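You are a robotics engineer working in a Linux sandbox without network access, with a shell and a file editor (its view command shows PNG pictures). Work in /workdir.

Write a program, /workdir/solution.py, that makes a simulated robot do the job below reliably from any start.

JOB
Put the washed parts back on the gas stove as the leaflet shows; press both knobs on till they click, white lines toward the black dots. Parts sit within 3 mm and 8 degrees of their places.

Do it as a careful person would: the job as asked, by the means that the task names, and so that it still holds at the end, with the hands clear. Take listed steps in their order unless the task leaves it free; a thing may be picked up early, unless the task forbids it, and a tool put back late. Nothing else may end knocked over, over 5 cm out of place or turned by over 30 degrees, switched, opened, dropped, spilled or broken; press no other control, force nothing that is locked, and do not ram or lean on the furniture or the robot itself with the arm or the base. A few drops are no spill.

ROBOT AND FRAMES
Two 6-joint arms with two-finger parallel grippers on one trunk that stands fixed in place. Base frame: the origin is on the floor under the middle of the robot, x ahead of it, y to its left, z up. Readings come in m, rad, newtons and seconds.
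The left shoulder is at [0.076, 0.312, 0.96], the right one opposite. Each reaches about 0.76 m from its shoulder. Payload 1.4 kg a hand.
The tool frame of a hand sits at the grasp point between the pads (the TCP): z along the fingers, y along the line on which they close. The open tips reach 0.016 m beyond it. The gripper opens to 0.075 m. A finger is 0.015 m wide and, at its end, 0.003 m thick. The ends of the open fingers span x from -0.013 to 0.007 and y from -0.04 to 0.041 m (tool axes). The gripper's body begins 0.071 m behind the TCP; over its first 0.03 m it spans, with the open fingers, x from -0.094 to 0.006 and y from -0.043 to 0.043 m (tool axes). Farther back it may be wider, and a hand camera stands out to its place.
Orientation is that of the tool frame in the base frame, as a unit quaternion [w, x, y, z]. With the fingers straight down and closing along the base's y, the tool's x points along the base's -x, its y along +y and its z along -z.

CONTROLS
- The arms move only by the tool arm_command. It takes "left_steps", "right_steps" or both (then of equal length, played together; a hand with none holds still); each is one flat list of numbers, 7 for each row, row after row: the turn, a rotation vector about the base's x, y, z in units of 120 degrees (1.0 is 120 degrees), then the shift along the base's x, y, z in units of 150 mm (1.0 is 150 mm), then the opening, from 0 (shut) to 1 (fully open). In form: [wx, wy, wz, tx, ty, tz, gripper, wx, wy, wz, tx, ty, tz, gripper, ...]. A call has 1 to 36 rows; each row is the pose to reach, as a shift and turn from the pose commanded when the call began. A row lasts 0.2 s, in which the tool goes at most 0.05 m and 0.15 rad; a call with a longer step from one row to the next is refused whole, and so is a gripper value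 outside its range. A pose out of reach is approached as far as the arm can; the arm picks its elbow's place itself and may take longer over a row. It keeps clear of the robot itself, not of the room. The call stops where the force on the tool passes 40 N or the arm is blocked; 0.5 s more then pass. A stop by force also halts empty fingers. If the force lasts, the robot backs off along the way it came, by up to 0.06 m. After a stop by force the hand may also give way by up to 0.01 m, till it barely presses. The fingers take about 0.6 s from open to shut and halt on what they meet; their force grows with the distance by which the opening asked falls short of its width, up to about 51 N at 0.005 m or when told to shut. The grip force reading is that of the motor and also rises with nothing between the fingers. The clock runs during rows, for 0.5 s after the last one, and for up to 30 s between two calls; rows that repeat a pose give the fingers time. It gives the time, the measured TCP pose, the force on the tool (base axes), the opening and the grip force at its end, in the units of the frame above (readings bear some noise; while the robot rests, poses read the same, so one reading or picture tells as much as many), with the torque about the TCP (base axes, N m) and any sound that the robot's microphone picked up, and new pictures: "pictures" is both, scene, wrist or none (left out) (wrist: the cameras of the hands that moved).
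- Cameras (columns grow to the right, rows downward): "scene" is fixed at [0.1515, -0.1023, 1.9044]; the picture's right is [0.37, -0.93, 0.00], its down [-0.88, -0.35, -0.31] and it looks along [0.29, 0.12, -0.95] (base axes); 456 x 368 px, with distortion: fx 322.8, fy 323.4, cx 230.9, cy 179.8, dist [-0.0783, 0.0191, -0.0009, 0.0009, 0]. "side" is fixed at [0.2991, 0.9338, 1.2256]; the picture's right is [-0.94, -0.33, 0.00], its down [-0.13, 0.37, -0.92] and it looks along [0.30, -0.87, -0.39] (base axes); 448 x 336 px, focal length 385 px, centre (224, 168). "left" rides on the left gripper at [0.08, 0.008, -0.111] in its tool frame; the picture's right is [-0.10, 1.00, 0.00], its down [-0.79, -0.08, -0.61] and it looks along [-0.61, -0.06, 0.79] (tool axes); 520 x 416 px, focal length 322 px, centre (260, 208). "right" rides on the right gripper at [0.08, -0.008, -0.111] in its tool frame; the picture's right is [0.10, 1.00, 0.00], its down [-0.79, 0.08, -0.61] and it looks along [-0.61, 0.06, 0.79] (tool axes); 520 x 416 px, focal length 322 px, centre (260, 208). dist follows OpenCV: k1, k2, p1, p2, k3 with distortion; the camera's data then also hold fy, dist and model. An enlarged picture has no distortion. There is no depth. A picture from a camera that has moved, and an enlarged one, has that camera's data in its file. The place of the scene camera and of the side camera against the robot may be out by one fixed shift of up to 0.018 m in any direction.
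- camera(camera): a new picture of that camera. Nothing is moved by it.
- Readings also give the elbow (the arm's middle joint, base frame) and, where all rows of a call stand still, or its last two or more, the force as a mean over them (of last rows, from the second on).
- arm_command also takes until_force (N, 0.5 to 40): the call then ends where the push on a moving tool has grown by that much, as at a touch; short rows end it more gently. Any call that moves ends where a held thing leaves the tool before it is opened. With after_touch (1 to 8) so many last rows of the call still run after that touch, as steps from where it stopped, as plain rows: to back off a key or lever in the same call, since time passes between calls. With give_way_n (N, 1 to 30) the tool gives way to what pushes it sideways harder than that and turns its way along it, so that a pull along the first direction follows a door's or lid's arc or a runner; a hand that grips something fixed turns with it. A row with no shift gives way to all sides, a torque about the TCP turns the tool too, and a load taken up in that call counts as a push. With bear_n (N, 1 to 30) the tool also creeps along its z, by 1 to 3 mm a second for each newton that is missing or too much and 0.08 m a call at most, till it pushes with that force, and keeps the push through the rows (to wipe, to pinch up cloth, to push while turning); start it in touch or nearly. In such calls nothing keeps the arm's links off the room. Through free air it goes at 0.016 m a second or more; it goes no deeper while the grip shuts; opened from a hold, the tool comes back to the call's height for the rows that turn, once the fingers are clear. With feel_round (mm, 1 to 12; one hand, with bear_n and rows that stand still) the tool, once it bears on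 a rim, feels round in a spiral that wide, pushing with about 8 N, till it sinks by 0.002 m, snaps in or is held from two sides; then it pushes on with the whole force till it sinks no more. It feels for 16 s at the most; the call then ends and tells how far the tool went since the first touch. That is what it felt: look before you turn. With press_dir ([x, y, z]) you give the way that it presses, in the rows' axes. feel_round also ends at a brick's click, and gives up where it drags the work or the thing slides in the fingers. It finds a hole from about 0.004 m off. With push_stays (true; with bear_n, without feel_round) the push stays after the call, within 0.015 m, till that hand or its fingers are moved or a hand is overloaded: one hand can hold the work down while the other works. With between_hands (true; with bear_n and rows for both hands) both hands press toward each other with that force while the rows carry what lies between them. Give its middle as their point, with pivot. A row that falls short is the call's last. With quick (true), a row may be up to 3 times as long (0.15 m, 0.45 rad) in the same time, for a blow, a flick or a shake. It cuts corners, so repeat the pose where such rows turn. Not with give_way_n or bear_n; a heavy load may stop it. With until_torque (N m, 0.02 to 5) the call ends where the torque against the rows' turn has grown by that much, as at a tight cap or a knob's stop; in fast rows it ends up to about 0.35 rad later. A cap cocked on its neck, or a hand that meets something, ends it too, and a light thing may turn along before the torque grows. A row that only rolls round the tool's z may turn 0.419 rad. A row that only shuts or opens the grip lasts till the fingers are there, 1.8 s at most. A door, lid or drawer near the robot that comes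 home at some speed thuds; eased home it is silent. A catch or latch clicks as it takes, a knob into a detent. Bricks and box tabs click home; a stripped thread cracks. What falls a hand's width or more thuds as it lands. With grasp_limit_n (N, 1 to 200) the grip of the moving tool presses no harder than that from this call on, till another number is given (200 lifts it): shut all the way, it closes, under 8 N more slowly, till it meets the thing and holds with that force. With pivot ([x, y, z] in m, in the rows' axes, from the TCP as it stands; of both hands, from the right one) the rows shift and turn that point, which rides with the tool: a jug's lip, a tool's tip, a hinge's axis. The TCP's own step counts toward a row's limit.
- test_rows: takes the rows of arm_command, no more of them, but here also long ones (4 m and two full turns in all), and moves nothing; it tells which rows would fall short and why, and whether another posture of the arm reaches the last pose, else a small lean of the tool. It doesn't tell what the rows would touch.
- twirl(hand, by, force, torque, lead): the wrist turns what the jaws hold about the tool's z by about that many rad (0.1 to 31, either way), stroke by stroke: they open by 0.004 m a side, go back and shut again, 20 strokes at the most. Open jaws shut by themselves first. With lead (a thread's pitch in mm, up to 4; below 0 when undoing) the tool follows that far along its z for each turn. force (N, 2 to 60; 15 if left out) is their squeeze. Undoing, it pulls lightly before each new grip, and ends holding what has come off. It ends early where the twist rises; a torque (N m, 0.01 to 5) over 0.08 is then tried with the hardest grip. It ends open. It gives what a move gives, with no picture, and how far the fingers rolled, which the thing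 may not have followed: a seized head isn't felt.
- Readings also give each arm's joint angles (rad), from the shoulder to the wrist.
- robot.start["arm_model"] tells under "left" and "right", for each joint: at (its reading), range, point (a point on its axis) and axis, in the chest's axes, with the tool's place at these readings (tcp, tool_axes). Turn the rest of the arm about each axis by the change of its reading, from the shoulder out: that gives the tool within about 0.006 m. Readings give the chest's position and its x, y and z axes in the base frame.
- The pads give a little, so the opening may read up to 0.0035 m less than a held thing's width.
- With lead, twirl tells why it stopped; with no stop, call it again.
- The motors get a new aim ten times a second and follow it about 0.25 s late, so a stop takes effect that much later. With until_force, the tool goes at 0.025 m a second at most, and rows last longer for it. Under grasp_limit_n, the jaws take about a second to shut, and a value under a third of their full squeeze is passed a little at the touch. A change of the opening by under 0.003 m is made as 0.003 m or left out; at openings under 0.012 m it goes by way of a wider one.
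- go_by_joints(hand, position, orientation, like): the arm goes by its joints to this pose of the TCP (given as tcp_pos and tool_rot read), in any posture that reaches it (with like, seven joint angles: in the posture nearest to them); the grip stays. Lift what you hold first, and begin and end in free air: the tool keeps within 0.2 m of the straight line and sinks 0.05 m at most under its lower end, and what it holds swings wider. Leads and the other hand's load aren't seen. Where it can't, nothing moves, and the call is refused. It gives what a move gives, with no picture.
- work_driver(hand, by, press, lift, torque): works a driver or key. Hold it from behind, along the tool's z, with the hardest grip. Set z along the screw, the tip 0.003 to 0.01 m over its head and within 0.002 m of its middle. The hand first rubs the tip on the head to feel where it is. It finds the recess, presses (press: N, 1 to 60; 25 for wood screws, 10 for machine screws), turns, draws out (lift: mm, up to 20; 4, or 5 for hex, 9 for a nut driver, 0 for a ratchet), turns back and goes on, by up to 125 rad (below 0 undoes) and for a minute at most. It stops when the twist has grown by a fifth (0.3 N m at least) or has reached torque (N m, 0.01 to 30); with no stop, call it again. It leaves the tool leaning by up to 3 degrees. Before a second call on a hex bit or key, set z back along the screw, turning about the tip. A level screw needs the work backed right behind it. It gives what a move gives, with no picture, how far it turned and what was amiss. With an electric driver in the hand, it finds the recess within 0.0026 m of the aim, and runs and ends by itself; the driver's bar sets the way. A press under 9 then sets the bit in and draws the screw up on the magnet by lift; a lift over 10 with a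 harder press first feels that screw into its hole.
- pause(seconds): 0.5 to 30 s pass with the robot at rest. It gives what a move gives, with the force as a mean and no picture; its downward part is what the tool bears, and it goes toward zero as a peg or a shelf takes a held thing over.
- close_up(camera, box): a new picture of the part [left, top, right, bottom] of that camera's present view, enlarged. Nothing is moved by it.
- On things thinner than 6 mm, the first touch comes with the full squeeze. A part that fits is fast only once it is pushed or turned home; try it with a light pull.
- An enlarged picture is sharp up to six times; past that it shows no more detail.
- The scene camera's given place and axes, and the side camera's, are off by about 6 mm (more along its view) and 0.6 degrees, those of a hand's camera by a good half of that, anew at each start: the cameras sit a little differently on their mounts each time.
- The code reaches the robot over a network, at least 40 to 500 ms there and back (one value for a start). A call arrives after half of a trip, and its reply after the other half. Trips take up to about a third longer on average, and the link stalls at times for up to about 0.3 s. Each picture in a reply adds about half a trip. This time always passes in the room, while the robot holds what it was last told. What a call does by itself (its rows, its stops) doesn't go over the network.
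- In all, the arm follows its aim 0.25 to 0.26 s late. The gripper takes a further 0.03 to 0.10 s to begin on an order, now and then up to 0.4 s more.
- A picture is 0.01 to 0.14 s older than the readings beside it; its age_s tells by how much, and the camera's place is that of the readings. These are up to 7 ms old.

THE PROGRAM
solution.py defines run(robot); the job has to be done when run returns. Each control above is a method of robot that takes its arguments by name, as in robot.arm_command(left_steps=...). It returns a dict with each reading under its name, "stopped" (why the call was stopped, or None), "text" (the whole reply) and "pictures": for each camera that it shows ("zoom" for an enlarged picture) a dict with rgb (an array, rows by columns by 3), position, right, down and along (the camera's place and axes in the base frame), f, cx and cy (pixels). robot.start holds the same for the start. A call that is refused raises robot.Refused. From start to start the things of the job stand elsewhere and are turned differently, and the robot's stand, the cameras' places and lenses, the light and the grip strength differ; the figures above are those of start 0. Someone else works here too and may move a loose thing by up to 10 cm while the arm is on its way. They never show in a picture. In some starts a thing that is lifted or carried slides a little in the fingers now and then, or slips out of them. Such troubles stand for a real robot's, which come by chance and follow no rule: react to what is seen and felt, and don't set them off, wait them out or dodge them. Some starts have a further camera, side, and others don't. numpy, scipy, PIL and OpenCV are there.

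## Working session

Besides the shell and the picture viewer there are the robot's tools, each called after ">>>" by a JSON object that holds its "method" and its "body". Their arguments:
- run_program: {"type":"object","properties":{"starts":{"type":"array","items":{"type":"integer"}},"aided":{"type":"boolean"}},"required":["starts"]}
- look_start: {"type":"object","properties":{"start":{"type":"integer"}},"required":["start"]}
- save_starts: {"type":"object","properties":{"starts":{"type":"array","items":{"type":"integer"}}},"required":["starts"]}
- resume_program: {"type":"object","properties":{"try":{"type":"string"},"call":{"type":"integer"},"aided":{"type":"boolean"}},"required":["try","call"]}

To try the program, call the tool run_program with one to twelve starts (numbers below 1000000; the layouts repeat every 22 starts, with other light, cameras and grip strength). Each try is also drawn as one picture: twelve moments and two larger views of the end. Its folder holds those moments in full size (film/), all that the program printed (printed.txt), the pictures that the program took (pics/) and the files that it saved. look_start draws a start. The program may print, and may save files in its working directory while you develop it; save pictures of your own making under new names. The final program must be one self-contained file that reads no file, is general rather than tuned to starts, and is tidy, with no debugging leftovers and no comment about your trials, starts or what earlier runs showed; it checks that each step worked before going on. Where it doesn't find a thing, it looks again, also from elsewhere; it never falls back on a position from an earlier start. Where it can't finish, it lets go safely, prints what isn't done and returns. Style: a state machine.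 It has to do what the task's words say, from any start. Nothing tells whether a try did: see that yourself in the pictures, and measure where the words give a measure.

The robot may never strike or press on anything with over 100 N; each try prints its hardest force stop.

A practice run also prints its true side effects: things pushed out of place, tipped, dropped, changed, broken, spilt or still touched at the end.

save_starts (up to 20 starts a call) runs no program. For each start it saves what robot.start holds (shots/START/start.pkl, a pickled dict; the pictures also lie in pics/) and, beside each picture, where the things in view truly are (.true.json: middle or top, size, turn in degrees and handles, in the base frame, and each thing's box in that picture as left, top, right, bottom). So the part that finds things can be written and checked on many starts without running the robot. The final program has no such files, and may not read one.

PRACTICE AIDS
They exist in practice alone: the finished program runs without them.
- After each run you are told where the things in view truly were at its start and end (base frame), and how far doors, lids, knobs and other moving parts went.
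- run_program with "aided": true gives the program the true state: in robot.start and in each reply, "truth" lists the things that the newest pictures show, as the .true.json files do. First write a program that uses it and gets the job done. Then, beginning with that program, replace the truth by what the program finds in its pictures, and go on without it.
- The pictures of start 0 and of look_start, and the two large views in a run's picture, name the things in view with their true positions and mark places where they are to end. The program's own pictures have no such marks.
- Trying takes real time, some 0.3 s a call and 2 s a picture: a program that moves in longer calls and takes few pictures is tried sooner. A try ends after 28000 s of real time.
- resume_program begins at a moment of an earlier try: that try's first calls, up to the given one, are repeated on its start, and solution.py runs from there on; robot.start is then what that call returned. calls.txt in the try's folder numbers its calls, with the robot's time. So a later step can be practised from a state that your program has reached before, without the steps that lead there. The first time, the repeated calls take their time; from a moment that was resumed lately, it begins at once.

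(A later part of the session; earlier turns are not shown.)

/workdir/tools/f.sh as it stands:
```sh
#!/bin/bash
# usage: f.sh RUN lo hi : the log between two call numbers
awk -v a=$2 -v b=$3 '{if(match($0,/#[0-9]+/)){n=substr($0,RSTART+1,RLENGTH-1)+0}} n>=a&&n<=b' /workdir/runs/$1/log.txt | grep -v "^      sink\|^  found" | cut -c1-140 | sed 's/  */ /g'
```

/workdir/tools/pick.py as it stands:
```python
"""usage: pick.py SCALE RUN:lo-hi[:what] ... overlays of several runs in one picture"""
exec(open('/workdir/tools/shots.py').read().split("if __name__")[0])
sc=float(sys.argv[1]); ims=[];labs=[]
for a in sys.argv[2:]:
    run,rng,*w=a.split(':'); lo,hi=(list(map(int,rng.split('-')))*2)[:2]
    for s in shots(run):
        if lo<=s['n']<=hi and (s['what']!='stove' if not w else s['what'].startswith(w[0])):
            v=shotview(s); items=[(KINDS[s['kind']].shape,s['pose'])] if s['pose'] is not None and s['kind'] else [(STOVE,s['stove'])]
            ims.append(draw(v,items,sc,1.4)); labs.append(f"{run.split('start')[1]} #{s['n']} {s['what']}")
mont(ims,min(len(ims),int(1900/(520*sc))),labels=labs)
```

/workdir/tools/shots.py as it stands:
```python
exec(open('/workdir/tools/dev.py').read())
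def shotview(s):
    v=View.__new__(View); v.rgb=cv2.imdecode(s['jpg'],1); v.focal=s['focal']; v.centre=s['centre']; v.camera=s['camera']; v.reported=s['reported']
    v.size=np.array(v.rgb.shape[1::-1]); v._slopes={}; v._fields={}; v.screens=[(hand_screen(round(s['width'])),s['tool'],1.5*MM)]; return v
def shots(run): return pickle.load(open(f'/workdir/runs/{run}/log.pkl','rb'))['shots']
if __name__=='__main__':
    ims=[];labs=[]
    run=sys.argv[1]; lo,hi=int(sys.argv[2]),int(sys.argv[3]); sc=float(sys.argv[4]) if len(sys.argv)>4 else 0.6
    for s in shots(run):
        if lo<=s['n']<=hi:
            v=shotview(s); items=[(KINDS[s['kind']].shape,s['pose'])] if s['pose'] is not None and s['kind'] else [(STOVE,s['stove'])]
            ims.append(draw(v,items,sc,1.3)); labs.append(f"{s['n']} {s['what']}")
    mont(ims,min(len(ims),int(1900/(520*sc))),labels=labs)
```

```bash
cd /workdir && cat > tools/ev.sh <<'E'
#!/bin/bash
# usage: ev.sh RUN : the main events of a run
grep "^==\|FLIP\|GAVE\| look s\|second look\|^#.* approach\|^#.* carry\|Trouble\|placed\|harder\|  found\|retry" /workdir/runs/$1/log.txt | sed 's/ of the//; s/ burner//g; s/ F\[[^]]*\]//; s/ \[[^]]*\] tilt/ tilt/; s/  */ /g' | cut -c1-${2:-90}
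E
chmod +x tools/ev.sh; for s in 0 1; do echo "---- $s"; tools/ev.sh 021_start$s | tr '\n' '|' | sed 's/|==/\n==/g' | cut -c1-520; done
```

```text
---- 0
 found large body left s0.66 m207 t1 [-91. 487. -49.]| found pan support left s0.65 m615 t5 [107. 412. -63.]| found gas knob left s0.55 m74 t6 [-59. 348. -55.]| found large cap left s0.85 m111 t12 [-166. 302. -48.]| found small crown right s0.87 m174 t1 [-211. 201. -70.]| found small body right s0.66 m163 t1 [ -71. -279. -38.]| found pan support right s0.75 m878 t4 [ 93. -368. -63.]| found small cap right s0.92 m86 t23 [ -82. -410. -48.]| found large crown left s0.87 m213 t0 [-194. -412. -59.]| found gas knob right
== large body left left t82| #37 look s0.70 m211 tilt0|#37 approach g0 lean45 w75.0 c0.6 tw0|#49 carry g0 lean45 w24.2 |FLIP large body left spot 0 cost 31.5 tilt 96| found large body left s0.53 m120 t46 [-54. 472. -43.]| found large cap left s0.84 m110 t18 [-166. 302. -47.]| found large crown left s0.87 m214 t1 [-194. -412. -59.]
== large body left left t124| #67 look s0.46 m62 tilt44| found large body left s0.53 m121 t46 [-54. 472. -43.]| found large cap left s0.86 m110 t31 [-167. 301. -41.]| found large crown left s0.87 m213 t1 [-194. -412. -59.]
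== large body left left t176| #82 look s0.50 m65 tilt45| searching harder for large body| found large body left s0.00 m65 t0 [-55. 446. -36.]| found large cap left s0.87 m112 t19 [-166. 302. -47.]| found large crown left s0.86 m210 t1 [-194. -412. -59.]
== large body left left t276| #106 look s0.47 m68 tilt45|#106 approach g0 lean70 w75.0 c5.3 tw0|#116 carry g0 lean70 w23.7 |Trouble with the left arm: stopped in row 10 (left hand): the held thing left the tool; th| found large cap left s0.88 m112 t18 [-166. 302. -47.]| found large body left s0.60 m173 t1 [-84. 226. -49.]| found large crown left s0.87 m210 t1 [-194. -412. -58.]
== large body left left t315| #133 look s0.69 m199 tilt0|#133 approach g0 lean40 w75.0 c3.8 tw0|#147 carry g0 lean40 w24.1 
== large body left left t399| #163 look s0.60 m159 tilt0|#163 approach g0 lean45 w75.0 c0.8 tw0|#176 carry g0 lean45 w23.8 | #203 placed s0.56 m114 tilt0
== large crown left right t467| #207 look s0.74 m161 tilt1|#207 approach g0 lean45 w75.0 c1.0 tw0|#217 carry g0 lean45 w56.9 |FLIP large crown left spot 0 cost 24.4 tilt 107| searching harder for large crown| found large cap left s0.84 m111 t13 [-166. 302. -48.]| found large crown left s0.68 m96 t90 [-179. -404. -29.]
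== large crown left right t510| #236 look s0.45 m36 tilt90| searching harder for large crown| found large cap left s0.88 m112 t18 [-166. 302. -47.]| found large crown left s0.56 m95 t90 [-185. -418. -29.]
== large crown left right t558| #251 look s0.64 m97 tilt90|#251 approach g0 lean50 w75.0 c2.2 tw0|#264 carry g0 lean50 w56.8 | #300 placed s0.77 m98 tilt0
== large cap left left t669| #304 look s0.64 m74 tilt47|#304 approach g1 lean0 w74.7 c34.1 tw0| #307 second look s0.69 m84 tilt1|#308 approach g1 lean45 w69.8 c1.6 tw0|#320 carry g1 lean45 w57.5 |FLIP large cap left spot 0 cost 25.9 tilt 105| found large cap left s0.88 m134 t2 [-178. 326. -50.]
== large cap left left t719| #339 look s0.77 m102 tilt1|#339 approach g1 lean45 w75.0 c2.0 tw0|#349 carry g1 lean45 w58.2 | #374 placed s0.80 m98 tilt0
== large cap left left t778| #378 look s0.92 m131 tilt0|#378 approach g0 lean45 w75.0 c0.9 tw0|#390 carry g0 lean45 w57.5 | #412 placed s0.79 m88 tilt0|
---- 1
 found small crown right s0.69 m129 t2 [-144. 481. -69.]| found large body left s0.71 m229 t2 [-70. 387. -31.]| found pan support left s0.63 m674 t4 [ 71. 370. -58.]| found large cap left s0.80 m118 t2 [-157. 282. -46.]| found gas knob left s0.56 m63 t27 [-83. 270. -45.]| found large crown left s0.86 m197 t3 [-189. -249. -57.]| found small body right s0.65 m154 t2 [ -73. -281. -37.]| found pan support right s0.69 m712 t0 [ 37. -337. -59.]| found gas knob right s0.50 m54 t40 [-100. -442. -58.]| found small cap right
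== large body left left t84| #36 look s0.72 m222 tilt0|#36 approach g0 lean45 w74.9 c0.6 tw0|#47 carry g0 lean45 w24.3 |FLIP large body left spot 1 cost 26.9 tilt 109| found large cap left s0.80 m119 t2 [-157. 282. -46.]| found large body left s0.55 m133 t3 [-87. 174. 21.]| found large crown left s0.87 m201 t3 [-189. -249. -57.]
== large body left left t126| #66 look s0.49 m86 tilt179|#66 approach g3 lean110 w74.9 c21.9 tw0|#78 carry g3 lean109 w24.6 
== large body left left t214| #97 look s0.61 m149 tilt45|#97 approach g0 lean45 w74.6 c1.1 tw0|#109 carry g0 lean45 w23.7 | #133 placed s0.62 m130 tilt0
== large crown left left t275| #136 look s0.69 m124 tilt1|#136 approach g0 lean45 w74.9 c1.3 tw0|#149 carry g0 lean45 w57.0 |FLIP large crown left spot 1 cost 27.6 tilt 107| found large cap left s0.79 m117 t2 [-157. 282. -46.]| found large crown left s0.45 m66 t56 [-63. 120. 24.]
== large crown left left t319| #168 look s0.54 m61 tilt90|#168 approach g0 lean45 w74.9 c0.7 tw0|#181 carry g0 lean45 w57.0 | #202 placed s0.89 m128 tilt0
== large cap left left t397| #205 look s0.84 m108 tilt1|#205 approach g1 lean45 w74.9 c2.0 tw0|#218 carry g1 lean45 w58.2 |FLIP large cap left spot 0 cost 26.1 tilt 105| found large cap left s0.88 m140 t1 [-163. 306. -46.]
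== large cap left left t440| #235 look s0.85 m112 tilt0|#235 approach g1 lean35 w74.9 c3.3 tw0|#245 carry g1 lean35 w57.3 | #266 placed s0.93 m137 tilt0
== large cap left left t501| #270 look s0.91 m136 tilt0|#270 approach g0 lean35 w74.9 c0.4 tw0|#281 carry g0 lean35 w57.6 | #302 placed s0.89 m128 tilt0
== large cap left left t544| #306 look s0.92 m140 tilt0|#306 approach g0 lean35 w74.9 c0.4 tw0|#317 carry g0 lean35 w58.2 | #338 placed s0.91 m129 tilt0
== large cap left left t587| #342 look s0.93 m142 tilt0|#342 approach g0 lean35 w74.9 c0.4 tw0|#354 carry g0 lean35 w58.2 | #378 placed s0.94 m136 tilt0
== large cap left left t633| #382 look s0.90 m130 tilt0|#382 approach g0 lean40 w74.9 c0.4 tw0|#394 carry g0 lean40 w57.6 | #419 placed s0.90 m128 tilt0
== large cap left left t681| #423 look s0.93 m140 tilt0|#423 approach g0 lean35 w74.6 c0.4 tw0|#435 carry g0 lean35 w57.6 | #464 placed s0.90 m131 tilt0
== large cap left left t731| #468 look s0.90 m131 tilt0|#468 approach g0 lean35 w74.9 c0.4 tw0|#481 carry g0 lean35 w57.6 | #507 placed s0.91 m134 tilt0
== large cap left left t779| #511 look s0.89 m131 tilt0|#511 approach g0 lean35 w74.9 c0.4 tw0|#524 carry g0 lean36 w58.2 | #563 placed s0.93 m135 tilt0|GAVE UP large cap left|
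```

```bash
cd /workdir && rm -f view/m.png; python tools/pick.py 0.9 021_start0:67:look 021_start0:106:look 021_start0:236:look 021_start0:304:look 021_start0:339:look 021_start0:349:in 021_start0:412:placed 021_start1:66:look 021_start1:168:look 021_start1:235:look 021_start1:270:look 021_start1:205:look; ls view/m.png
```

```text
view/m.png
```

View /workdir/view/m.png

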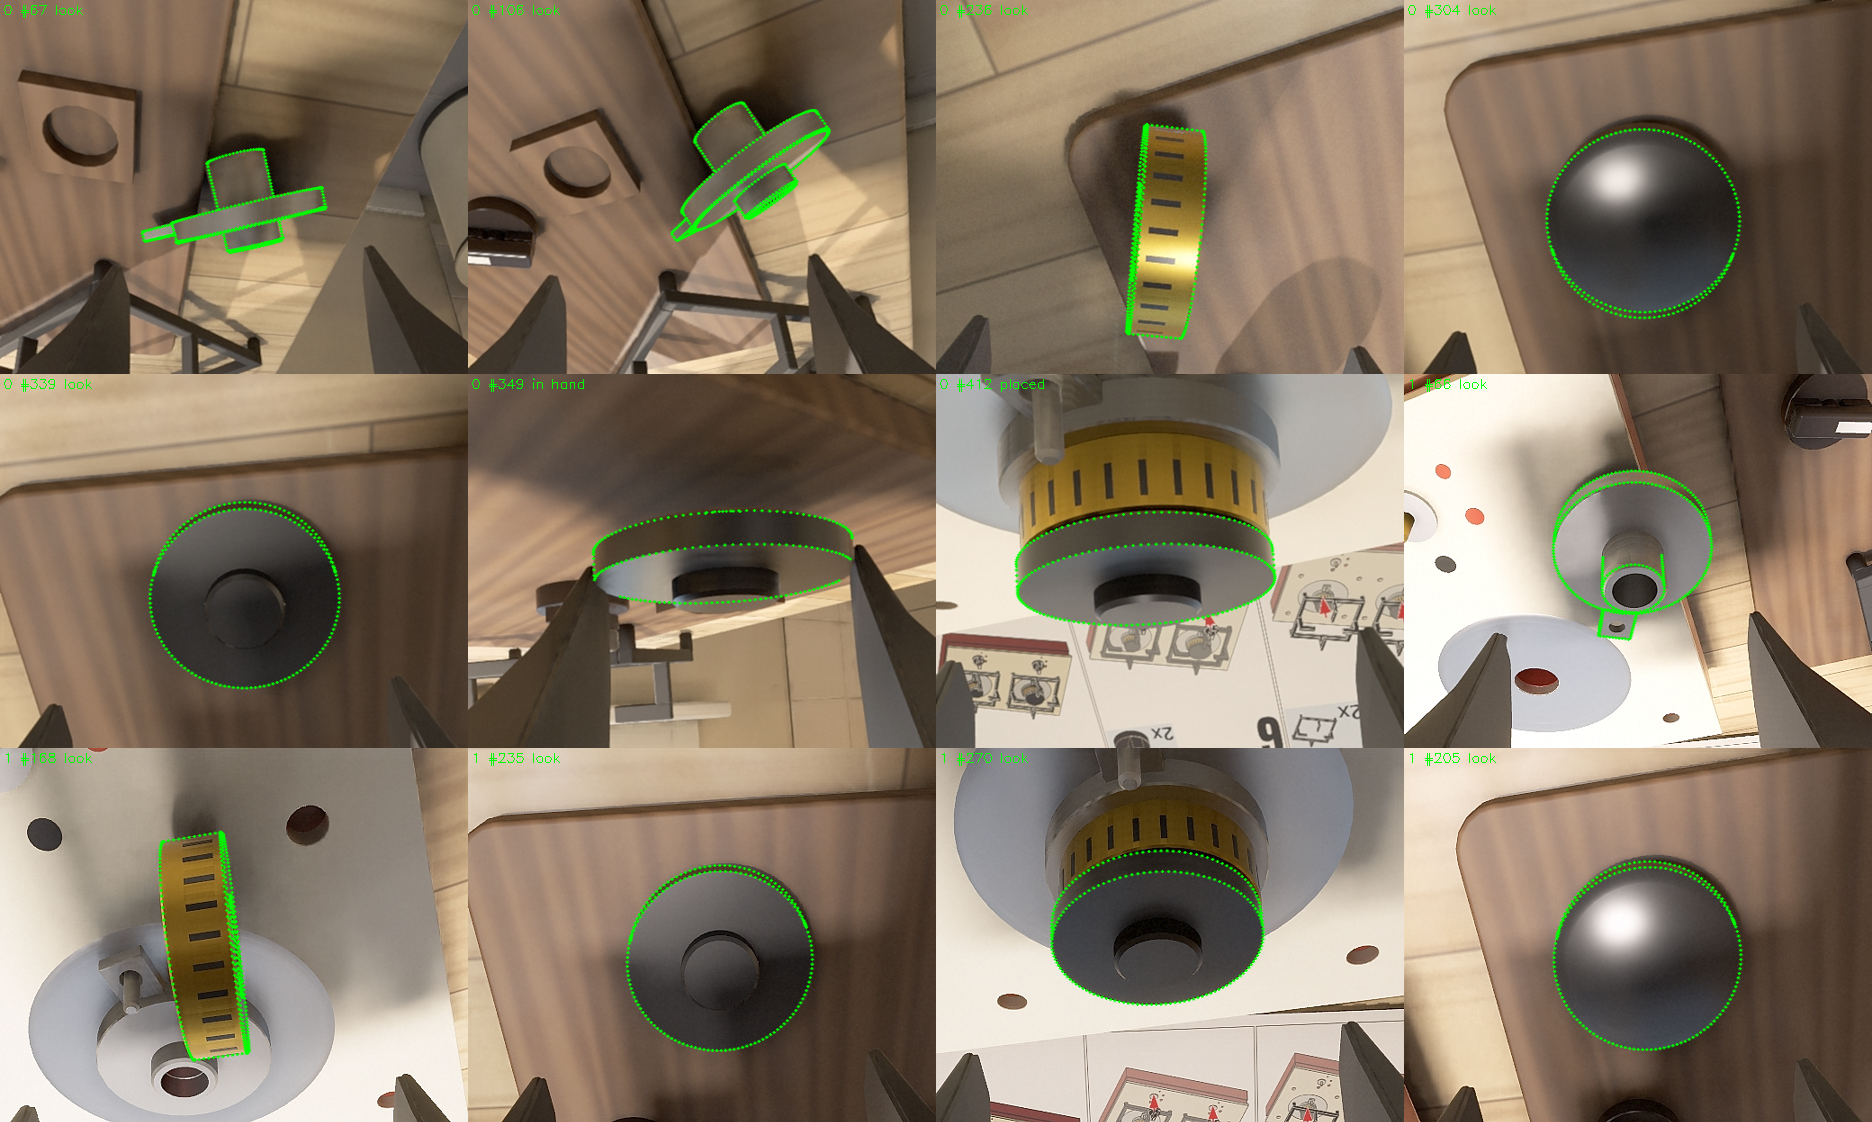

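```bash
cd /workdir && for s in 10 2 3 7; do echo "---- $s"; tools/ev.sh 021_start$s | tr '\n' '|' | sed 's/|==/\n==/g' | tail -n +2 | sed 's/ found [a-z ]* s/ f s/g' | cut -c1-330; done
```

```text
---- 10
== large body left left t87| #36 look s0.63 m167 tilt1|#36 approach g0 lean45 w74.9 c0.6 tw0|#46 carry g0 lean45 w23.7 |FLIP large body left spot 0 cost 26.4 tilt 107| searching harder for large body| f s0.00 m65 t0 [-63. 388. -39.]| f s0.92 m119 t15 [-159. 315. -51.]| f s0.89 m206 t1 [-193. -279. -57.]
== large body left left t135| #64 look s0.54 m31 tilt37| searching harder for large body| f s0.92 m119 t15 [-159. 315. -51.]| f s0.30 m47 t77 [ 7. 218. -29.]| f s0.89 m205 t1 [-193. -279. -57.]
== large body left left t189| #78 look s0.35 m3 tilt72| searching harder for large body| f s0.92 m119 t15 [-159. 315. -51.]| f s0.41 m45 t76 [-32. 219. -30.]| f s0.89 m205 t1 [-193. -279. -57.]
== large body left left t243| #93 look s0.42 m18 tilt134| searching harder for large body| f s0.00 m65 t0 [-63. 388. -39.]| f s0.92 m119 t15 [-159. 315. -51.]| f s0.89 m205 t1 [-193. -279. -57.]
== large body left left t301| #108 look s0.52 m28 tilt36| searching harder for large body| f s0.92 m119 t15 [-159. 315. -51.]| f s0.89 m205 t1 [-193. -279. -57.]| f s0.41 m32 t70 [ 106. -376. -26.]
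== large body left right t413| #132 look s0.45 m31 tilt155| searching harder for large body| f s0.92 m119 t15 [-159. 315. -51.]| f s0.35 m40 t79 [ 31. 220. -29.]| f s0.89 m206 t1 [-193. -279. -57.]
== large body left left t435| #146 look s0.41 m10 tilt135| searching harder for large body| f s0.92 m119 t15 [-159. 315. -51.]| f s0.44 m36 t76 [-154. 221. -30.]| f s0.89 m205 t1 [-193. -279. -57.]
== large body left left t491| #160 look s0.15 m1 tilt116| searching harder for large body| f s0.92 m120 t15 [-159. 315. -51.]| f s0.89 m205 t1 [-193. -279. -57.]| f s0.31 m15 t55 [ -22. -442. -31.]
== large body left right t544| #174 look s0.33 m4 tilt42| searching harder for large body| f s0.36 m11 t64 [185. 366. -40.]| f s0.92 m120 t15 [-159. 315. -51.]| f s0.89 m205 t1 [-193. -279. -57.]|GAVE UP large body left
== large crown left right t595| #188 look s0.71 m152 tilt0|#188 approach g1 lean45 w74.9 c1.2 tw0|#198 carry g1 lean45 w56.2 |FLIP large crown left spot 0 cost 24.4 tilt 106| f s0.92 m119 t15 [-159. 315. -51.]| f s0.88 m199 t1 [-205. -308. -57.]
== large crown left right t671| #216 look s0.73 m153 tilt180|#216 approach g2 lean125 w74.9 c23.2 tw0|#227 carry g2 lean125 w55.6 
== large crown left right t737| #242 look s0.79 m145 tilt90|#242 approach g0 lean50 w74.6 c3.0 tw0|#256 carry g0 lean49 w56.9 | #280 placed s0.71 m103 tilt0
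== large cap left right t805| #283 look s0.68 m79 tilt1|#283 approach g0 lean45 w74.9 c1.2 tw0| #286 second look s0.63 m27 tilt12|#287 approach g0 lean60 w74.9 c5.4 tw0
== large cap left left t846| #302 look s0.25 m-5 tilt80| f s0.85 m129 t3 [-148. 377. -53.]
== large cap left left t894| #325 look s0.68 m80 tilt1|#325 approach g0 lean45 w74.6 c0.7 tw0|#336 carry g0 lean45 w58.5 |FLIP large cap left spot 0 cost 24.5 tilt 107| f s0.90 m140 t1 [-148. 407. -53.]
== large cap left left t932| #354 look s0.74 m94 tilt0|#354 approach g0 lean45 w74.9 c1.6 tw0|#366 carry g0 lean46 w58.2 |#392 retry| #420 placed s0.86 m114 tilt0|
---- 2
== small body right right t102| #39 look s0.69 m184 tilt0|#39 approach g0 lean45 w75.0 c0.6 tw0|#50 carry g0 lean46 w24.0 |FLIP small body right spot 1 cost 24.7 tilt 107| f s0.73 m116 t26 [-205. 440. -60.]| f s0.61 m122 t58 [ -42. -109. 21.]| f s0.73 m67 t27 [-218. -415. -46.]
== small body right right t147| #70 look s0.49 m62 tilt59| f s0.72 m113 t26 [-205. 439. -59.]| f s0.61 m123 t58 [ -42. -109. 21.]| f s0.73 m68 t27 [-218. -415. -46.]
== small body right right t206| #87 look s0.68 m122 tilt59|#87 approach g0 lean65 w75.0 c4.2 tw0|#97 carry g0 lean64 w24.0 
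== small body right right t305| #116 look s0.57 m116 tilt0|#116 approach g0 lean30 w75.0 c0.2 tw0|#128 carry g0 lean30 w23.6 | #158 placed s0.64 m130 tilt0
== small crown right left t394| #162 look s0.73 m128 tilt27|#162 approach g1 lean45 w75.0 c1.3 tw0|#172 carry g1 lean45 w40.4 |FLIP small crown right spot 2 cost 29.5 tilt 100| searching harder for small crown| f s0.71 m75 t89 [-53. -58. 21.]| f s0.73 m68 t27 [-218. -415. -46.]
== small crown right right t447| #194 look s0.77 m129 tilt90|#194 approach g0 lean40 w74.6 c5.3 tw0|#205 carry g0 lean40 w40.4 | #240 placed s0.93 m147 tilt0
== small cap right right t567| #244 look s0.77 m71 tilt40|#244 approach g1 lean40 w75.0 c3.1 tw0|#254 carry g1 lean40 w41.6 |FLIP small cap right spot 1 cost 27.9 tilt 102| f s0.93 m84 t13 [-103. -154. 8.]
== small cap right right t618| #274 look s0.82 m88 tilt0|#274 approach g1 lean30 w74.8 c1.2 tw0|#284 carry g1 lean30 w41.6 | #316 placed s0.93 m101 tilt0
== small cap right right t706| #320 look s0.94 m103 tilt0|#320 approach g0 lean30 w74.6 c0.2 tw0|#332 carry g0 lean30 w42.0 | #365 placed s0.93 m100 tilt0
== small cap right right t778| #369 look s0.95 m107 tilt0|#369 approach g0 lean30 w75.0 c0.2 tw0|#379 carry g0 lean30 w41.8 |#394 retry| #430 placed s0.92 m98 tilt0
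== small cap right right t872| #434 look s0.89 m97 tilt0|#434 approach g0 lean30 w75.0 c0.2 tw0|#446 carry g0 lean30 w41.6 | #466 placed s0.92 m98 tilt0
== small cap right right t927| #470 look s0.93 m102 tilt0|#470 approach g0 lean30 w74.6 c0.2 tw0|#482 carry g0 lean30 w41.8 | #509 placed s0.94 m101 tilt0
== small cap right right t991| #513 look s0.94 m105 tilt0|#513 approach g0 lean30 w74.8 c0.2 tw0|#523 carry g0 lean30 w41.8 | #554 placed s0.93 m99 tilt0
== small cap right right t1057| #558 look s0.92 m105 tilt0|#558 approach g0 lean30 w74.8 c0.2 tw0|#569 carry g0 lean30 w41.8 | #597 placed s0.93 m101 tilt0
== small cap right right t1120| #601 look s0.93 m102 tilt0|#601 approach g0 lean30 w74.8 c0.2 tw0|#611 carry g0 lean30 w42.0 | #632 placed s0.92 m97 tilt0|GAVE UP small cap right|
---- 3
== small body right right t92| #36 look s0.72 m194 tilt0|#36 approach g0 lean45 w75.1 c0.6 tw0|#46 carry g0 lean45 w24.1 |FLIP small body right spot 2 cost 23.9 tilt 109| searching harder for small body| f s0.79 m152 t2 [-205. 405. -54.]| f s0.00 m65 t0 [-112. -41. 21.]| f s0.98 m92 t12 [-202. -154. -62.]
== small body right right t143| #65 look s0.69 m135 tilt58|#65 approach g0 lean25 w75.1 c3.0 tw0|Trouble with the right arm: stopped in row 5 (right hand): the held thing left the tool; t| f s0.80 m154 t2 [-205. 405. -53.]| f s0.46 m82 t2 [-109. -40. 21.]| f s0.97 m92 t12 [-202. -154. -62.]
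== small body right right t218| #90 look s0.69 m158 tilt0|#90 approach g0 lean42 w74.7 c2.5 tw15
== small body right right t284| #105 look s0.67 m167 tilt0|#105 approach g0 lean42 w75.1 c2.3 tw15
== small body right right t317| #119 look s0.67 m155 tilt0|#119 approach g0 lean42 w75.1 c2.2 tw15
== small body right right t350| #133 look s0.71 m165 tilt0|#133 approach g0 lean42 w75.1 c2.2 tw15
== small body right right t388| #148 look s0.71 m185 tilt1|#148 approach g0 lean42 w74.7 c1.9 tw15
== small body right right t423| #162 look s0.72 m170 tilt0|#162 approach g0 lean42 w75.1 c1.9 tw15
== small body right right t458| #178 look s0.72 m162 tilt0|#178 approach g0 lean42 w75.1 c1.9 tw15|GAVE UP small body right
== small crown right left t500| #192 look s0.75 m141 tilt0|#192 approach g1 lean45 w75.1 c1.2 tw0|#202 carry g1 lean45 w41.1 |FLIP small crown right spot 2 cost 30.3 tilt 99| searching harder for small crown| f s0.00 m50 t0 [-21. 0. -0.]| f s0.97 m92 t12 [-202. -154. -62.]
== small crown right right t544| #220 look s0.19 m5 tilt39| searching harder for small crown| f s0.00 m49 t0 [-30. 34. -0.]| f s0.97 m92 t12 [-202. -154. -62.]
== small crown right right t596| #234 look s0.18 m1 tilt16| searching harder for small crown| f s0.00 m48 t0 [-121. 31. -0.]| f s0.97 m92 t12 [-202. -154. -62.]
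== small crown right right t646| #248 look s0.47 m3 tilt33| searching harder for small crown| f s0.97 m92 t12 [-202. -154. -62.]| f s0.42 m41 t9 [ -72. -278. -54.]
== small crown right right t696| #261 look s0.30 m8 tilt136| searching harder for small crown| f s0.00 m50 t0 [-21. 0. -0.]| f s0.97 m92 t12 [-202. -154. -62.]
== small crown right right t744| searching harder for small crown| f s0.00 m49 t0 [-30. 34. -0.]| f s0.97 m92 t12 [-202. -154. -61.]
== small crown right right t839| #298 look s0.15 m1 tilt39| searching harder for small crown| f s0.97 m92 t11 [-202. -154. -62.]| f s0.60 m35 t98 [-211. -281. -47.]
== small crown right right t900| #320 look s0.34 m9 tilt113| searching harder for small crown| f s0.00 m48 t0 [-121. 31. -0.]| f s0.97 m92 t11 [-202. -154. -62.]
== small crown right right t916| #335 look s0.45 m5 tilt166| searching harder for small crown| f s0.53 m24 t71 [-20. 211. -39.]| f s0.97 m92 t12 [-202. -154. -61.]|GAVE UP small crown right
== small cap right right t1018| #358 look s0.85 m87 tilt0|#358 approach g0 lean45 w74.7 c0.7 tw0|#368 carry g0 lean44 w42.2 |FLIP small cap right spot 1 cost 27.2 tilt 107| searching harder for small cap| f s0.53 m55 t109 [ 109. -293. -35.]
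== small cap right right t1054| #384 look s0.97 m17 tilt28| searching harder for small cap| f s0.54 m46 t45 [-95. 389. -38.]
== small cap right left t1100| #397 look s0.83 m22 tilt29| searching harder for small cap| f s0.66 m47 t59 [156. 348. -51.]
== small cap right left t1142| #410 look s0.34 m8 tilt6| searching harder for small cap| f s0.53 m55 t109 [ 109. -308. -35.]
== small cap right right t1184| #423 look s0.74 m37 tilt28| searching harder for small cap| f s0.52 m52 t104 [ 79. -404. -35.]
== small cap right right t1259| #445 look s0.87 m37 tilt23| searching harder for small cap| f s0.70 m57 t66 [ 105. -373. -40.]
== small cap right right t1276| #458 look s0.66 m44 tilt26| searching harder for small cap| f s0.54 m57 t109 [ 109. -370. -35.]
== small cap right right t1315| #471 look s0.62 m36 tilt23| searching harder for small cap| f s0.54 m55 t109 [ 109. -293. -35.]
== small cap right right t1392| #493 look s0.83 m59 tilt28| searching harder for small cap| f s0.51 m50 t104 [ 79. -404. -35.]|GAVE UP small cap right|
---- 7
== small body right right t88| #35 look s0.62 m149 tilt1|#35 approach g0 lean45 w75.0 c0.6 tw0|#46 carry g0 lean46 w24.1 |FLIP small body right spot 2 cost 27.6 tilt 109| f s0.72 m124 t24 [-205. 431. -61.]| f s0.52 m78 t59 [-109. -42. 21.]| f s0.98 m93 t9 [-219. -143. -62.]
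== small body right left t137| #65 look s0.57 m114 tilt59|#65 approach g0 lean40 w75.0 c3.4 tw0|#76 carry g0 lean39 w23.9 
== small body right right t229| #97 look s0.60 m122 tilt1|#97 approach g0 lean40 w75.0 c0.5 tw0|#107 carry g0 lean40 w23.8 | #134 placed s0.61 m107 tilt0
== small crown right left t298| #138 look s0.72 m120 tilt25|#138 approach g1 lean45 w75.0 c1.3 tw0|#148 carry g1 lean46 w40.1 |FLIP small crown right spot 1 cost 28.6 tilt 108| f s0.86 m174 t0 [-5. 79. -0.]| f s0.98 m93 t6 [-219. -143. -63.]
== small crown right right t337| #164 look s0.73 m100 tilt0|#164 approach g1 lean45 w74.7 c1.6 tw0|#177 carry g1 lean45 w40.7 | #199 placed s0.88 m97 tilt0
== small cap right right t409| #202 look s0.81 m79 tilt0|#202 approach g0 lean45 w74.7 c0.9 tw0|#213 carry g0 lean44 w42.2 |FLIP small cap right spot 1 cost 28.1 tilt 107| f s0.91 m83 t12 [ -91. -161. 8.]
== small cap right right t452| #230 look s0.86 m96 tilt0|#230 approach g1 lean35 w75.0 c2.0 tw0|#240 carry g1 lean35 w42.2 | #264 placed s0.84 m82 tilt0
== small cap right right t512| #268 look s0.90 m96 tilt0|#268 approach g0 lean35 w75.0 c0.3 tw0|#279 carry g0 lean35 w41.8 | #302 placed s0.83 m82 tilt0
== small cap right right t557| #306 look s0.93 m103 tilt0|#306 approach g0 lean35 w74.9 c0.3 tw0|#316 carry g0 lean35 w41.8 | #339 placed s0.82 m80 tilt0
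== small cap right right t601| #343 look s0.94 m103 tilt0|#343 approach g0 lean35 w74.9 c0.3 tw0|#356 carry g0 lean36 w41.8 | #378 placed s0.87 m88 tilt0
== small cap right right t647| #382 look s0.92 m99 tilt0|#382 approach g0 lean35 w74.9 c0.3 tw0|#394 carry g0 lean35 w42.2 | #416 placed s0.82 m79 tilt0
== small cap right right t692| #420 look s0.94 m106 tilt0|#420 approach g0 lean35 w75.0 c0.3 tw0|#430 carry g0 lean35 w42.2 | #451 placed s0.84 m82 tilt0
== small cap right right t735| #455 look s0.92 m99 tilt0|#455 approach g0 lean35 w75.0 c0.3 tw0|#467 carry g0 lean35 w42.2 | #499 placed s0.85 m85 tilt0
== small cap right right t790| #503 look s0.84 m86 tilt0|#503 approach g0 lean40 w75.0 c0.4 tw0|#513 carry g0 lean40 w42.0 |#539 retry|#576 retry|#602 retry|#633 retry|#666 retry|#698 retry|#714 retry|#715 carry g0 lean36 w42.0 |GAVE UP small cap right|
```

```bash
cd /workdir && for s in 4 5 11; do echo "---- $s"; tools/ev.sh 021_start$s | tr '\n' '|' | sed 's/|==/\n==/g' | tail -n +2 | sed 's/ found [a-z ]* s/ f s/g; s/Trouble with the [a-z]* arm//g' | cut -c1-420; done
```

```text
---- 4
== gas knob left left t88| #35 look s0.74 m104 tilt1|#35 approach g1 lean45 w75.0 c0.9 tw0|#45 carry g1 lean45 w33.9 |FLIP gas knob left spot 0 cost 33.5 tilt 94| f s0.51 m45 t8 [ 231. -218. -67.]| f s0.58 m64 t4 [-179. -306. -55.]
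== gas knob left right t132| #62 look s0.55 m42 tilt93| searching harder for gas knob| f s0.67 m65 t130 [-81. 274. -38.]| f s0.59 m69 t5 [-179. -306. -55.]
== gas knob left left t188| #75 look s0.57 m49 tilt131|#75 approach g4 lean110 w74.9 c21.9 tw0|#86 carry g4 lean109 w34.7 
== gas knob left left t287| #104 look s0.63 m64 tilt130|#104 approach g4 lean110 w74.7 c21.9 tw0|#114 carry g4 lean110 w34.7 
== gas knob left left t350| #133 look s0.72 m87 tilt130|#133 approach g4 lean110 w74.6 c21.9 tw0|#143 carry g4 lean110 w34.5 
== gas knob left left t404| #158 look s0.61 m68 tilt130|#158 approach g4 lean110 w74.5 c21.9 tw0|#168 carry g4 lean110 w34.5 
== gas knob left left t461| #185 look s0.64 m68 tilt130|#185 approach g4 lean110 w74.5 c21.9 tw0|#197 carry g4 lean110 w34.7 |: something holds the hand back|#207 carry g4 lean111 w34.7 |: something holds the hand back|#217 carry g4 lean110 w34.7 |: something holds the hand back|#227 carry g4 lean111 w34.7 |: something holds the hand back| f s0.63 m76 t2 [-70. 312. -57.]| f s0.59 m66 t5 [-179. -306. -55.]
== gas knob left left t564| #250 look s0.76 m111 tilt0|#250 approach g0 lean30 w74.6 c0.2 tw0|#261 carry g0 lean30 w10.1 | #288 placed s0.76 m95 tilt0
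== gas knob right right t668| #292 look s0.79 m126 tilt0|#292 approach g0 lean45 w75.0 c0.6 tw0|#302 carry g0 lean45 w10.1 |FLIP gas knob right spot 1 cost 27.5 tilt 107| f s0.50 m47 t11 [ 230. -222. -67.]
== gas knob right right t710| #319 look s0.54 m41 tilt93| searching harder for gas knob| f s0.74 m54 t58 [102. 435. -54.]
== gas knob right left t767| #332 look s0.50 m30 tilt21| searching harder for gas knob| f s0.73 m50 t58 [164. 372. -54.]
== gas knob right left t827| #345 look s0.52 m23 tilt37| searching harder for gas knob| f s0.00 m30 t0 [ -90. -138. -0.]
== gas knob right right t889| #359 look s0.69 m61 tilt90|#359 approach g0 lean60 w74.9 c5.2 tw0|#371 carry g0 lean61 w10.0 
== gas knob right right t998| #389 look s0.77 m121 tilt0|#389 approach g1 lean15 w75.0 c1.3 tw0|#399 carry g1 lean15 w34.1 | #437 placed s0.77 m102 tilt1|
---- 5
== gas knob left left t85| #37 look s0.72 m98 tilt0|#37 approach g1 lean45 w75.0 c0.9 tw0|#47 carry g1 lean45 w34.0 |FLIP gas knob left spot 2 cost 34.2 tilt 97| searching harder for gas knob| f s0.62 m51 t154 [-118. 18. 25.]| f s0.60 m80 t29 [ 74. -239. -61.]
== gas knob left right t132| #68 look s0.51 m42 tilt59| searching harder for gas knob| f s0.59 m79 t29 [ 74. -239. -61.]| f s0.76 m52 t61 [ 171. -326. -54.]
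== gas knob left right t202| #83 look s0.65 m76 tilt33|#83 approach g0 lean70 w75.0 c8.0 tw30|#95 carry g0 lean70 w10.0 
== gas knob left right t296| #114 look s0.75 m109 tilt0|#114 approach g0 lean25 w75.0 c0.1 tw0|#126 carry g0 lean25 w10.0 |: something holds the hand back|#135 carry g0 lean25 w10.0 |#153 retry|#166 retry|#193 retry|#206 retry|#207 carry g0 lean26 w10.0 |: something holds the hand back| f s0.59 m62 t8 [-145. 6. 2.]| f s0.58 m55 t14 [-115. 2. 4.]
== gas knob left right t444| #236 look s0.75 m108 tilt0|#236 approach g1 lean30 w75.0 c0.7 tw0|#246 carry g1 lean30 w34.0 | #282 placed s0.82 m119 tilt0
== gas knob right right t552| #286 look s0.26 m-3 tilt46| searching harder for gas knob| f s0.71 m64 t128 [-119. 146. 19.]
== gas knob right left t587| #302 look s0.70 m70 tilt131|#302 approach g4 lean135 w75.0 c0.9 tw0|#315 carry g4 lean135 w34.8 |FLIP gas knob right spot 0 cost 0.0 tilt 177| f s0.58 m44 t5 [-110. 155. 1.]
== gas knob right right t673| #335 look s0.73 m80 tilt180|#335 approach g4 lean110 w75.0 c21.9 tw0|#345 carry g4 lean111 w34.8 
== gas knob right right t754| #363 look s0.88 m89 tilt130|#363 approach g4 lean115 w74.8 c22.5 tw0|#374 carry g4 lean115 w34.0 |: something holds the hand back|#385 carry g4 lean115 w34.0 |: something holds the hand back|#396 carry g4 lean115 w34.0 |: something holds the hand back|#407 carry g4 lean115 w34.0 |: something holds the hand back| searching harder for gas knob| f s0.63 m70 t130 [-117. 11. 19.]
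== gas knob right right t861| #434 look s0.72 m84 tilt130|#434 approach g4 lean110 w75.0 c22.2 tw0|#446 carry g4 lean107 w34.8 
== gas knob right right t959| #467 look s0.73 m114 tilt0|#467 approach g0 lean15 w74.8 c0.0 tw0|#477 carry g0 lean15 w10.4 | #504 placed s0.80 m114 tilt0|
---- 11
== gas knob left left t84| #35 look s0.67 m88 tilt1|#35 approach g1 lean45 w75.0 c0.9 tw0
== gas knob left left t111| #48 look s0.36 m-5 tilt54| f s0.61 m91 t2 [ 5. 291. -53.]| f s0.68 m82 t12 [-201. -109. -66.]
== gas knob left left t181| #70 look s0.64 m84 tilt1|#70 approach g1 lean45 w75.0 c0.9 tw0|#80 carry g1 lean45 w34.0 |FLIP gas knob left spot 2 cost 31.2 tilt 97| searching harder for gas knob| f s0.64 m88 t3 [-201. -110. -69.]| f s0.72 m49 t62 [ 95. -310. -39.]
== gas knob left right t225| #98 look s0.65 m85 tilt1|#98 approach g1 lean32 w75.0 c2.0 tw12|#110 carry g1 lean35 w33.8 | #138 placed s0.72 m93 tilt1
== gas knob right right t333| #141 look s0.52 m23 tilt25| f s0.49 m41 t48 [-127. 14. 13.]
== gas knob right left t367| #155 look s0.51 m46 tilt52|#155 approach g0 lean52 w75.0 c4.8 tw30| #158 second look s0.80 m81 tilt130|#159 approach g4 lean120 w41.0 c7.8 tw0|#171 carry g4 lean121 w34.2 |FLIP gas knob right spot 1 cost 0.0 tilt 179| f s0.58 m43 t3 [-85. 138. 1.]
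== gas knob right right t484| #188 look s0.58 m67 tilt179|#188 approach g4 lean110 w74.8 c22.1 tw0|#198 carry g4 lean110 w34.7 
== gas knob right right t572| #214 look s0.67 m77 tilt130|#214 approach g4 lean110 w75.0 c21.9 tw0|#226 carry g4 lean110 w34.7 |: something holds the hand back|#238 carry g4 lean111 w34.7 |: something holds the hand back|#249 carry g4 lean111 w34.7 |: something holds the hand back|#259 carry g4 lean111 w34.7 |: something holds the hand back| searching harder for gas knob| f s0.57 m48 t148 [-115. 17. 26.]
== gas knob right left t677| #285 look s0.47 m47 tilt159|#285 approach g4 lean110 w75.0 c21.9 tw0|#297 carry g4 lean76 w35.0 
== gas knob right left t772| #315 look s0.78 m117 tilt0
== gas knob right right t809| #321 look s0.67 m89 tilt0|#321 approach g1 lean15 w74.6 c1.0 tw0|#331 carry g1 lean14 w34.2 | #370 placed s0.74 m98 tilt0|
```

```bash
cd /workdir && tools/f.sh 021_start3 62 120 | grep -v "stove" | head -40; echo; awk '/^#19[7-9]|^#20[0-7]/{p=1} /^#208/{p=0} p' runs/021_start4/log.txt | head -24 | cut -c1-120 | sed 's/  */ /g'; rm -f view/m.png; python tools/pick.py 0.9 021_start3:65:look 021_start3:68:app 021_start3:90:look 021_start3:93:app 021_start3:105:look 021_start3:178:look 021_start3:220:look 021_start3:423:look 021_start4:133:look 021_start4:143:in 021_start4:359:look 021_start11:155:look
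```

```text
 #65 look s0.69 m135 [5.7 -3.7 0.7 5.1 -69.7 -109.0] tilt58
 #65 drop 0.0
#65 plan
#65 approach g0 lean25 w75.1 F[-2 0 1] c3.0 tw0
 #68 approach s0.74 m188 [2.1 2.7 1.0 0.2 -0.6 0.2] tilt59
#68 take
 take [ 0.2 -0.1 0.3 -0.1 0. -0.1] lag [ 0.2 -1.5 1.6] F [ 7. 6. -2.]
 ! 73 ['stopped in row 5 (right hand): the held thing left the tool; the commanded pose is now the measured one']
Trouble with the right arm: stopped in row 5 (right hand): the held thing left the tool; the commanded pose is now the measured one
#73 recover
#73 let_go
#74 survey
#85 calibrate
#85 choose
== small burner body of the right burner right t218
#85 look
 #90 look s0.69 m158 [0.8 1.1 -1.0 1.6 -0.5 0.7] tilt0
 #90 drop -0.6
#90 plan
#90 approach g0 lean42 w74.7 F[-5 -1 -1] c2.5 tw15
 #94 approach s0.65 m141 [-0.8 3.4 0.1 0.3 -0.2 0.3] tilt0
#94 take
 take [ 0. -0.5 -1. 0. -0. -0.1] lag [-0.3 -0.6 -1. ] F [-6. -4. 1.]
#101 choose
== small burner body of the right burner right t284
#101 look
 #105 look s0.67 m167 [5.3 -3.1 0.2 -0.4 0.2 1.0] tilt0
 #105 drop -0.3
#105 plan
#105 approach g0 lean42 w75.1 F[6 3 1] c2.3 tw15
 #108 approach s0.67 m150 [-0.7 4.3 -0.9 0.2 -0.0 0.4] tilt0
#108 take
 take [ 1. 0.1 -0.3 -0.1 -0. 0. ] lag [ 0.1 -0.6 -0.2] F [-8. -5. 0.]
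#115 choose
== small burner body of the right burner right t317
#115 look
 #119 look s0.67 m155 [6.1 -2.6 1.0 -0.3 0.1 0.4] tilt0
 #119 drop -0.1
#119 plan
#119 approach g0 lean42 w75.1 F[-2 0 -2] c2.2 tw15

#197 carry g4 lean110 w34.7 F[1 -0 -2] 
#198 align g4 lean110 w34.7 F[-5 -2 7] rest
 #200 in hand s0.73 m83 [-0.4 0.4 0.9 0.4 2.8 -0.9] tilt63
 #201 stove z1 s0.92 m33 [-0.0 0.2 -0.2 -0.0 0.2 0.1]
 seen [-1.1 0.1 20.2 0.3 2.7 -1.2] lag [ 0. 0. -0.1] F [-5. -2. 8.]
 sink [-0.3 0.4 19. -1.4 0.8 0.3] lag [-0.2 -0.4 -8.1] F [ 3. 4. 14.]
 sink [-0.4 -0. 16.9 -0.7 0.6 0.5] lag [ -0.1 -0.3 -12. ] F [-4. 3. 17.]
 sink [-0.6 -0. 16.2 -0.7 0.5 0.5] lag [ 0.1 -0.3 -17.3] F [-1. 6. 24.]
Trouble with the left arm: something holds the hand back
#204 recover
 #207 in hand s0.73 m81 [0.2 -0.2 -0.1 0.3 0.0 0.2] tilt63
#207 carry g4 lean111 w34.7 F[6 2 -2] 
```

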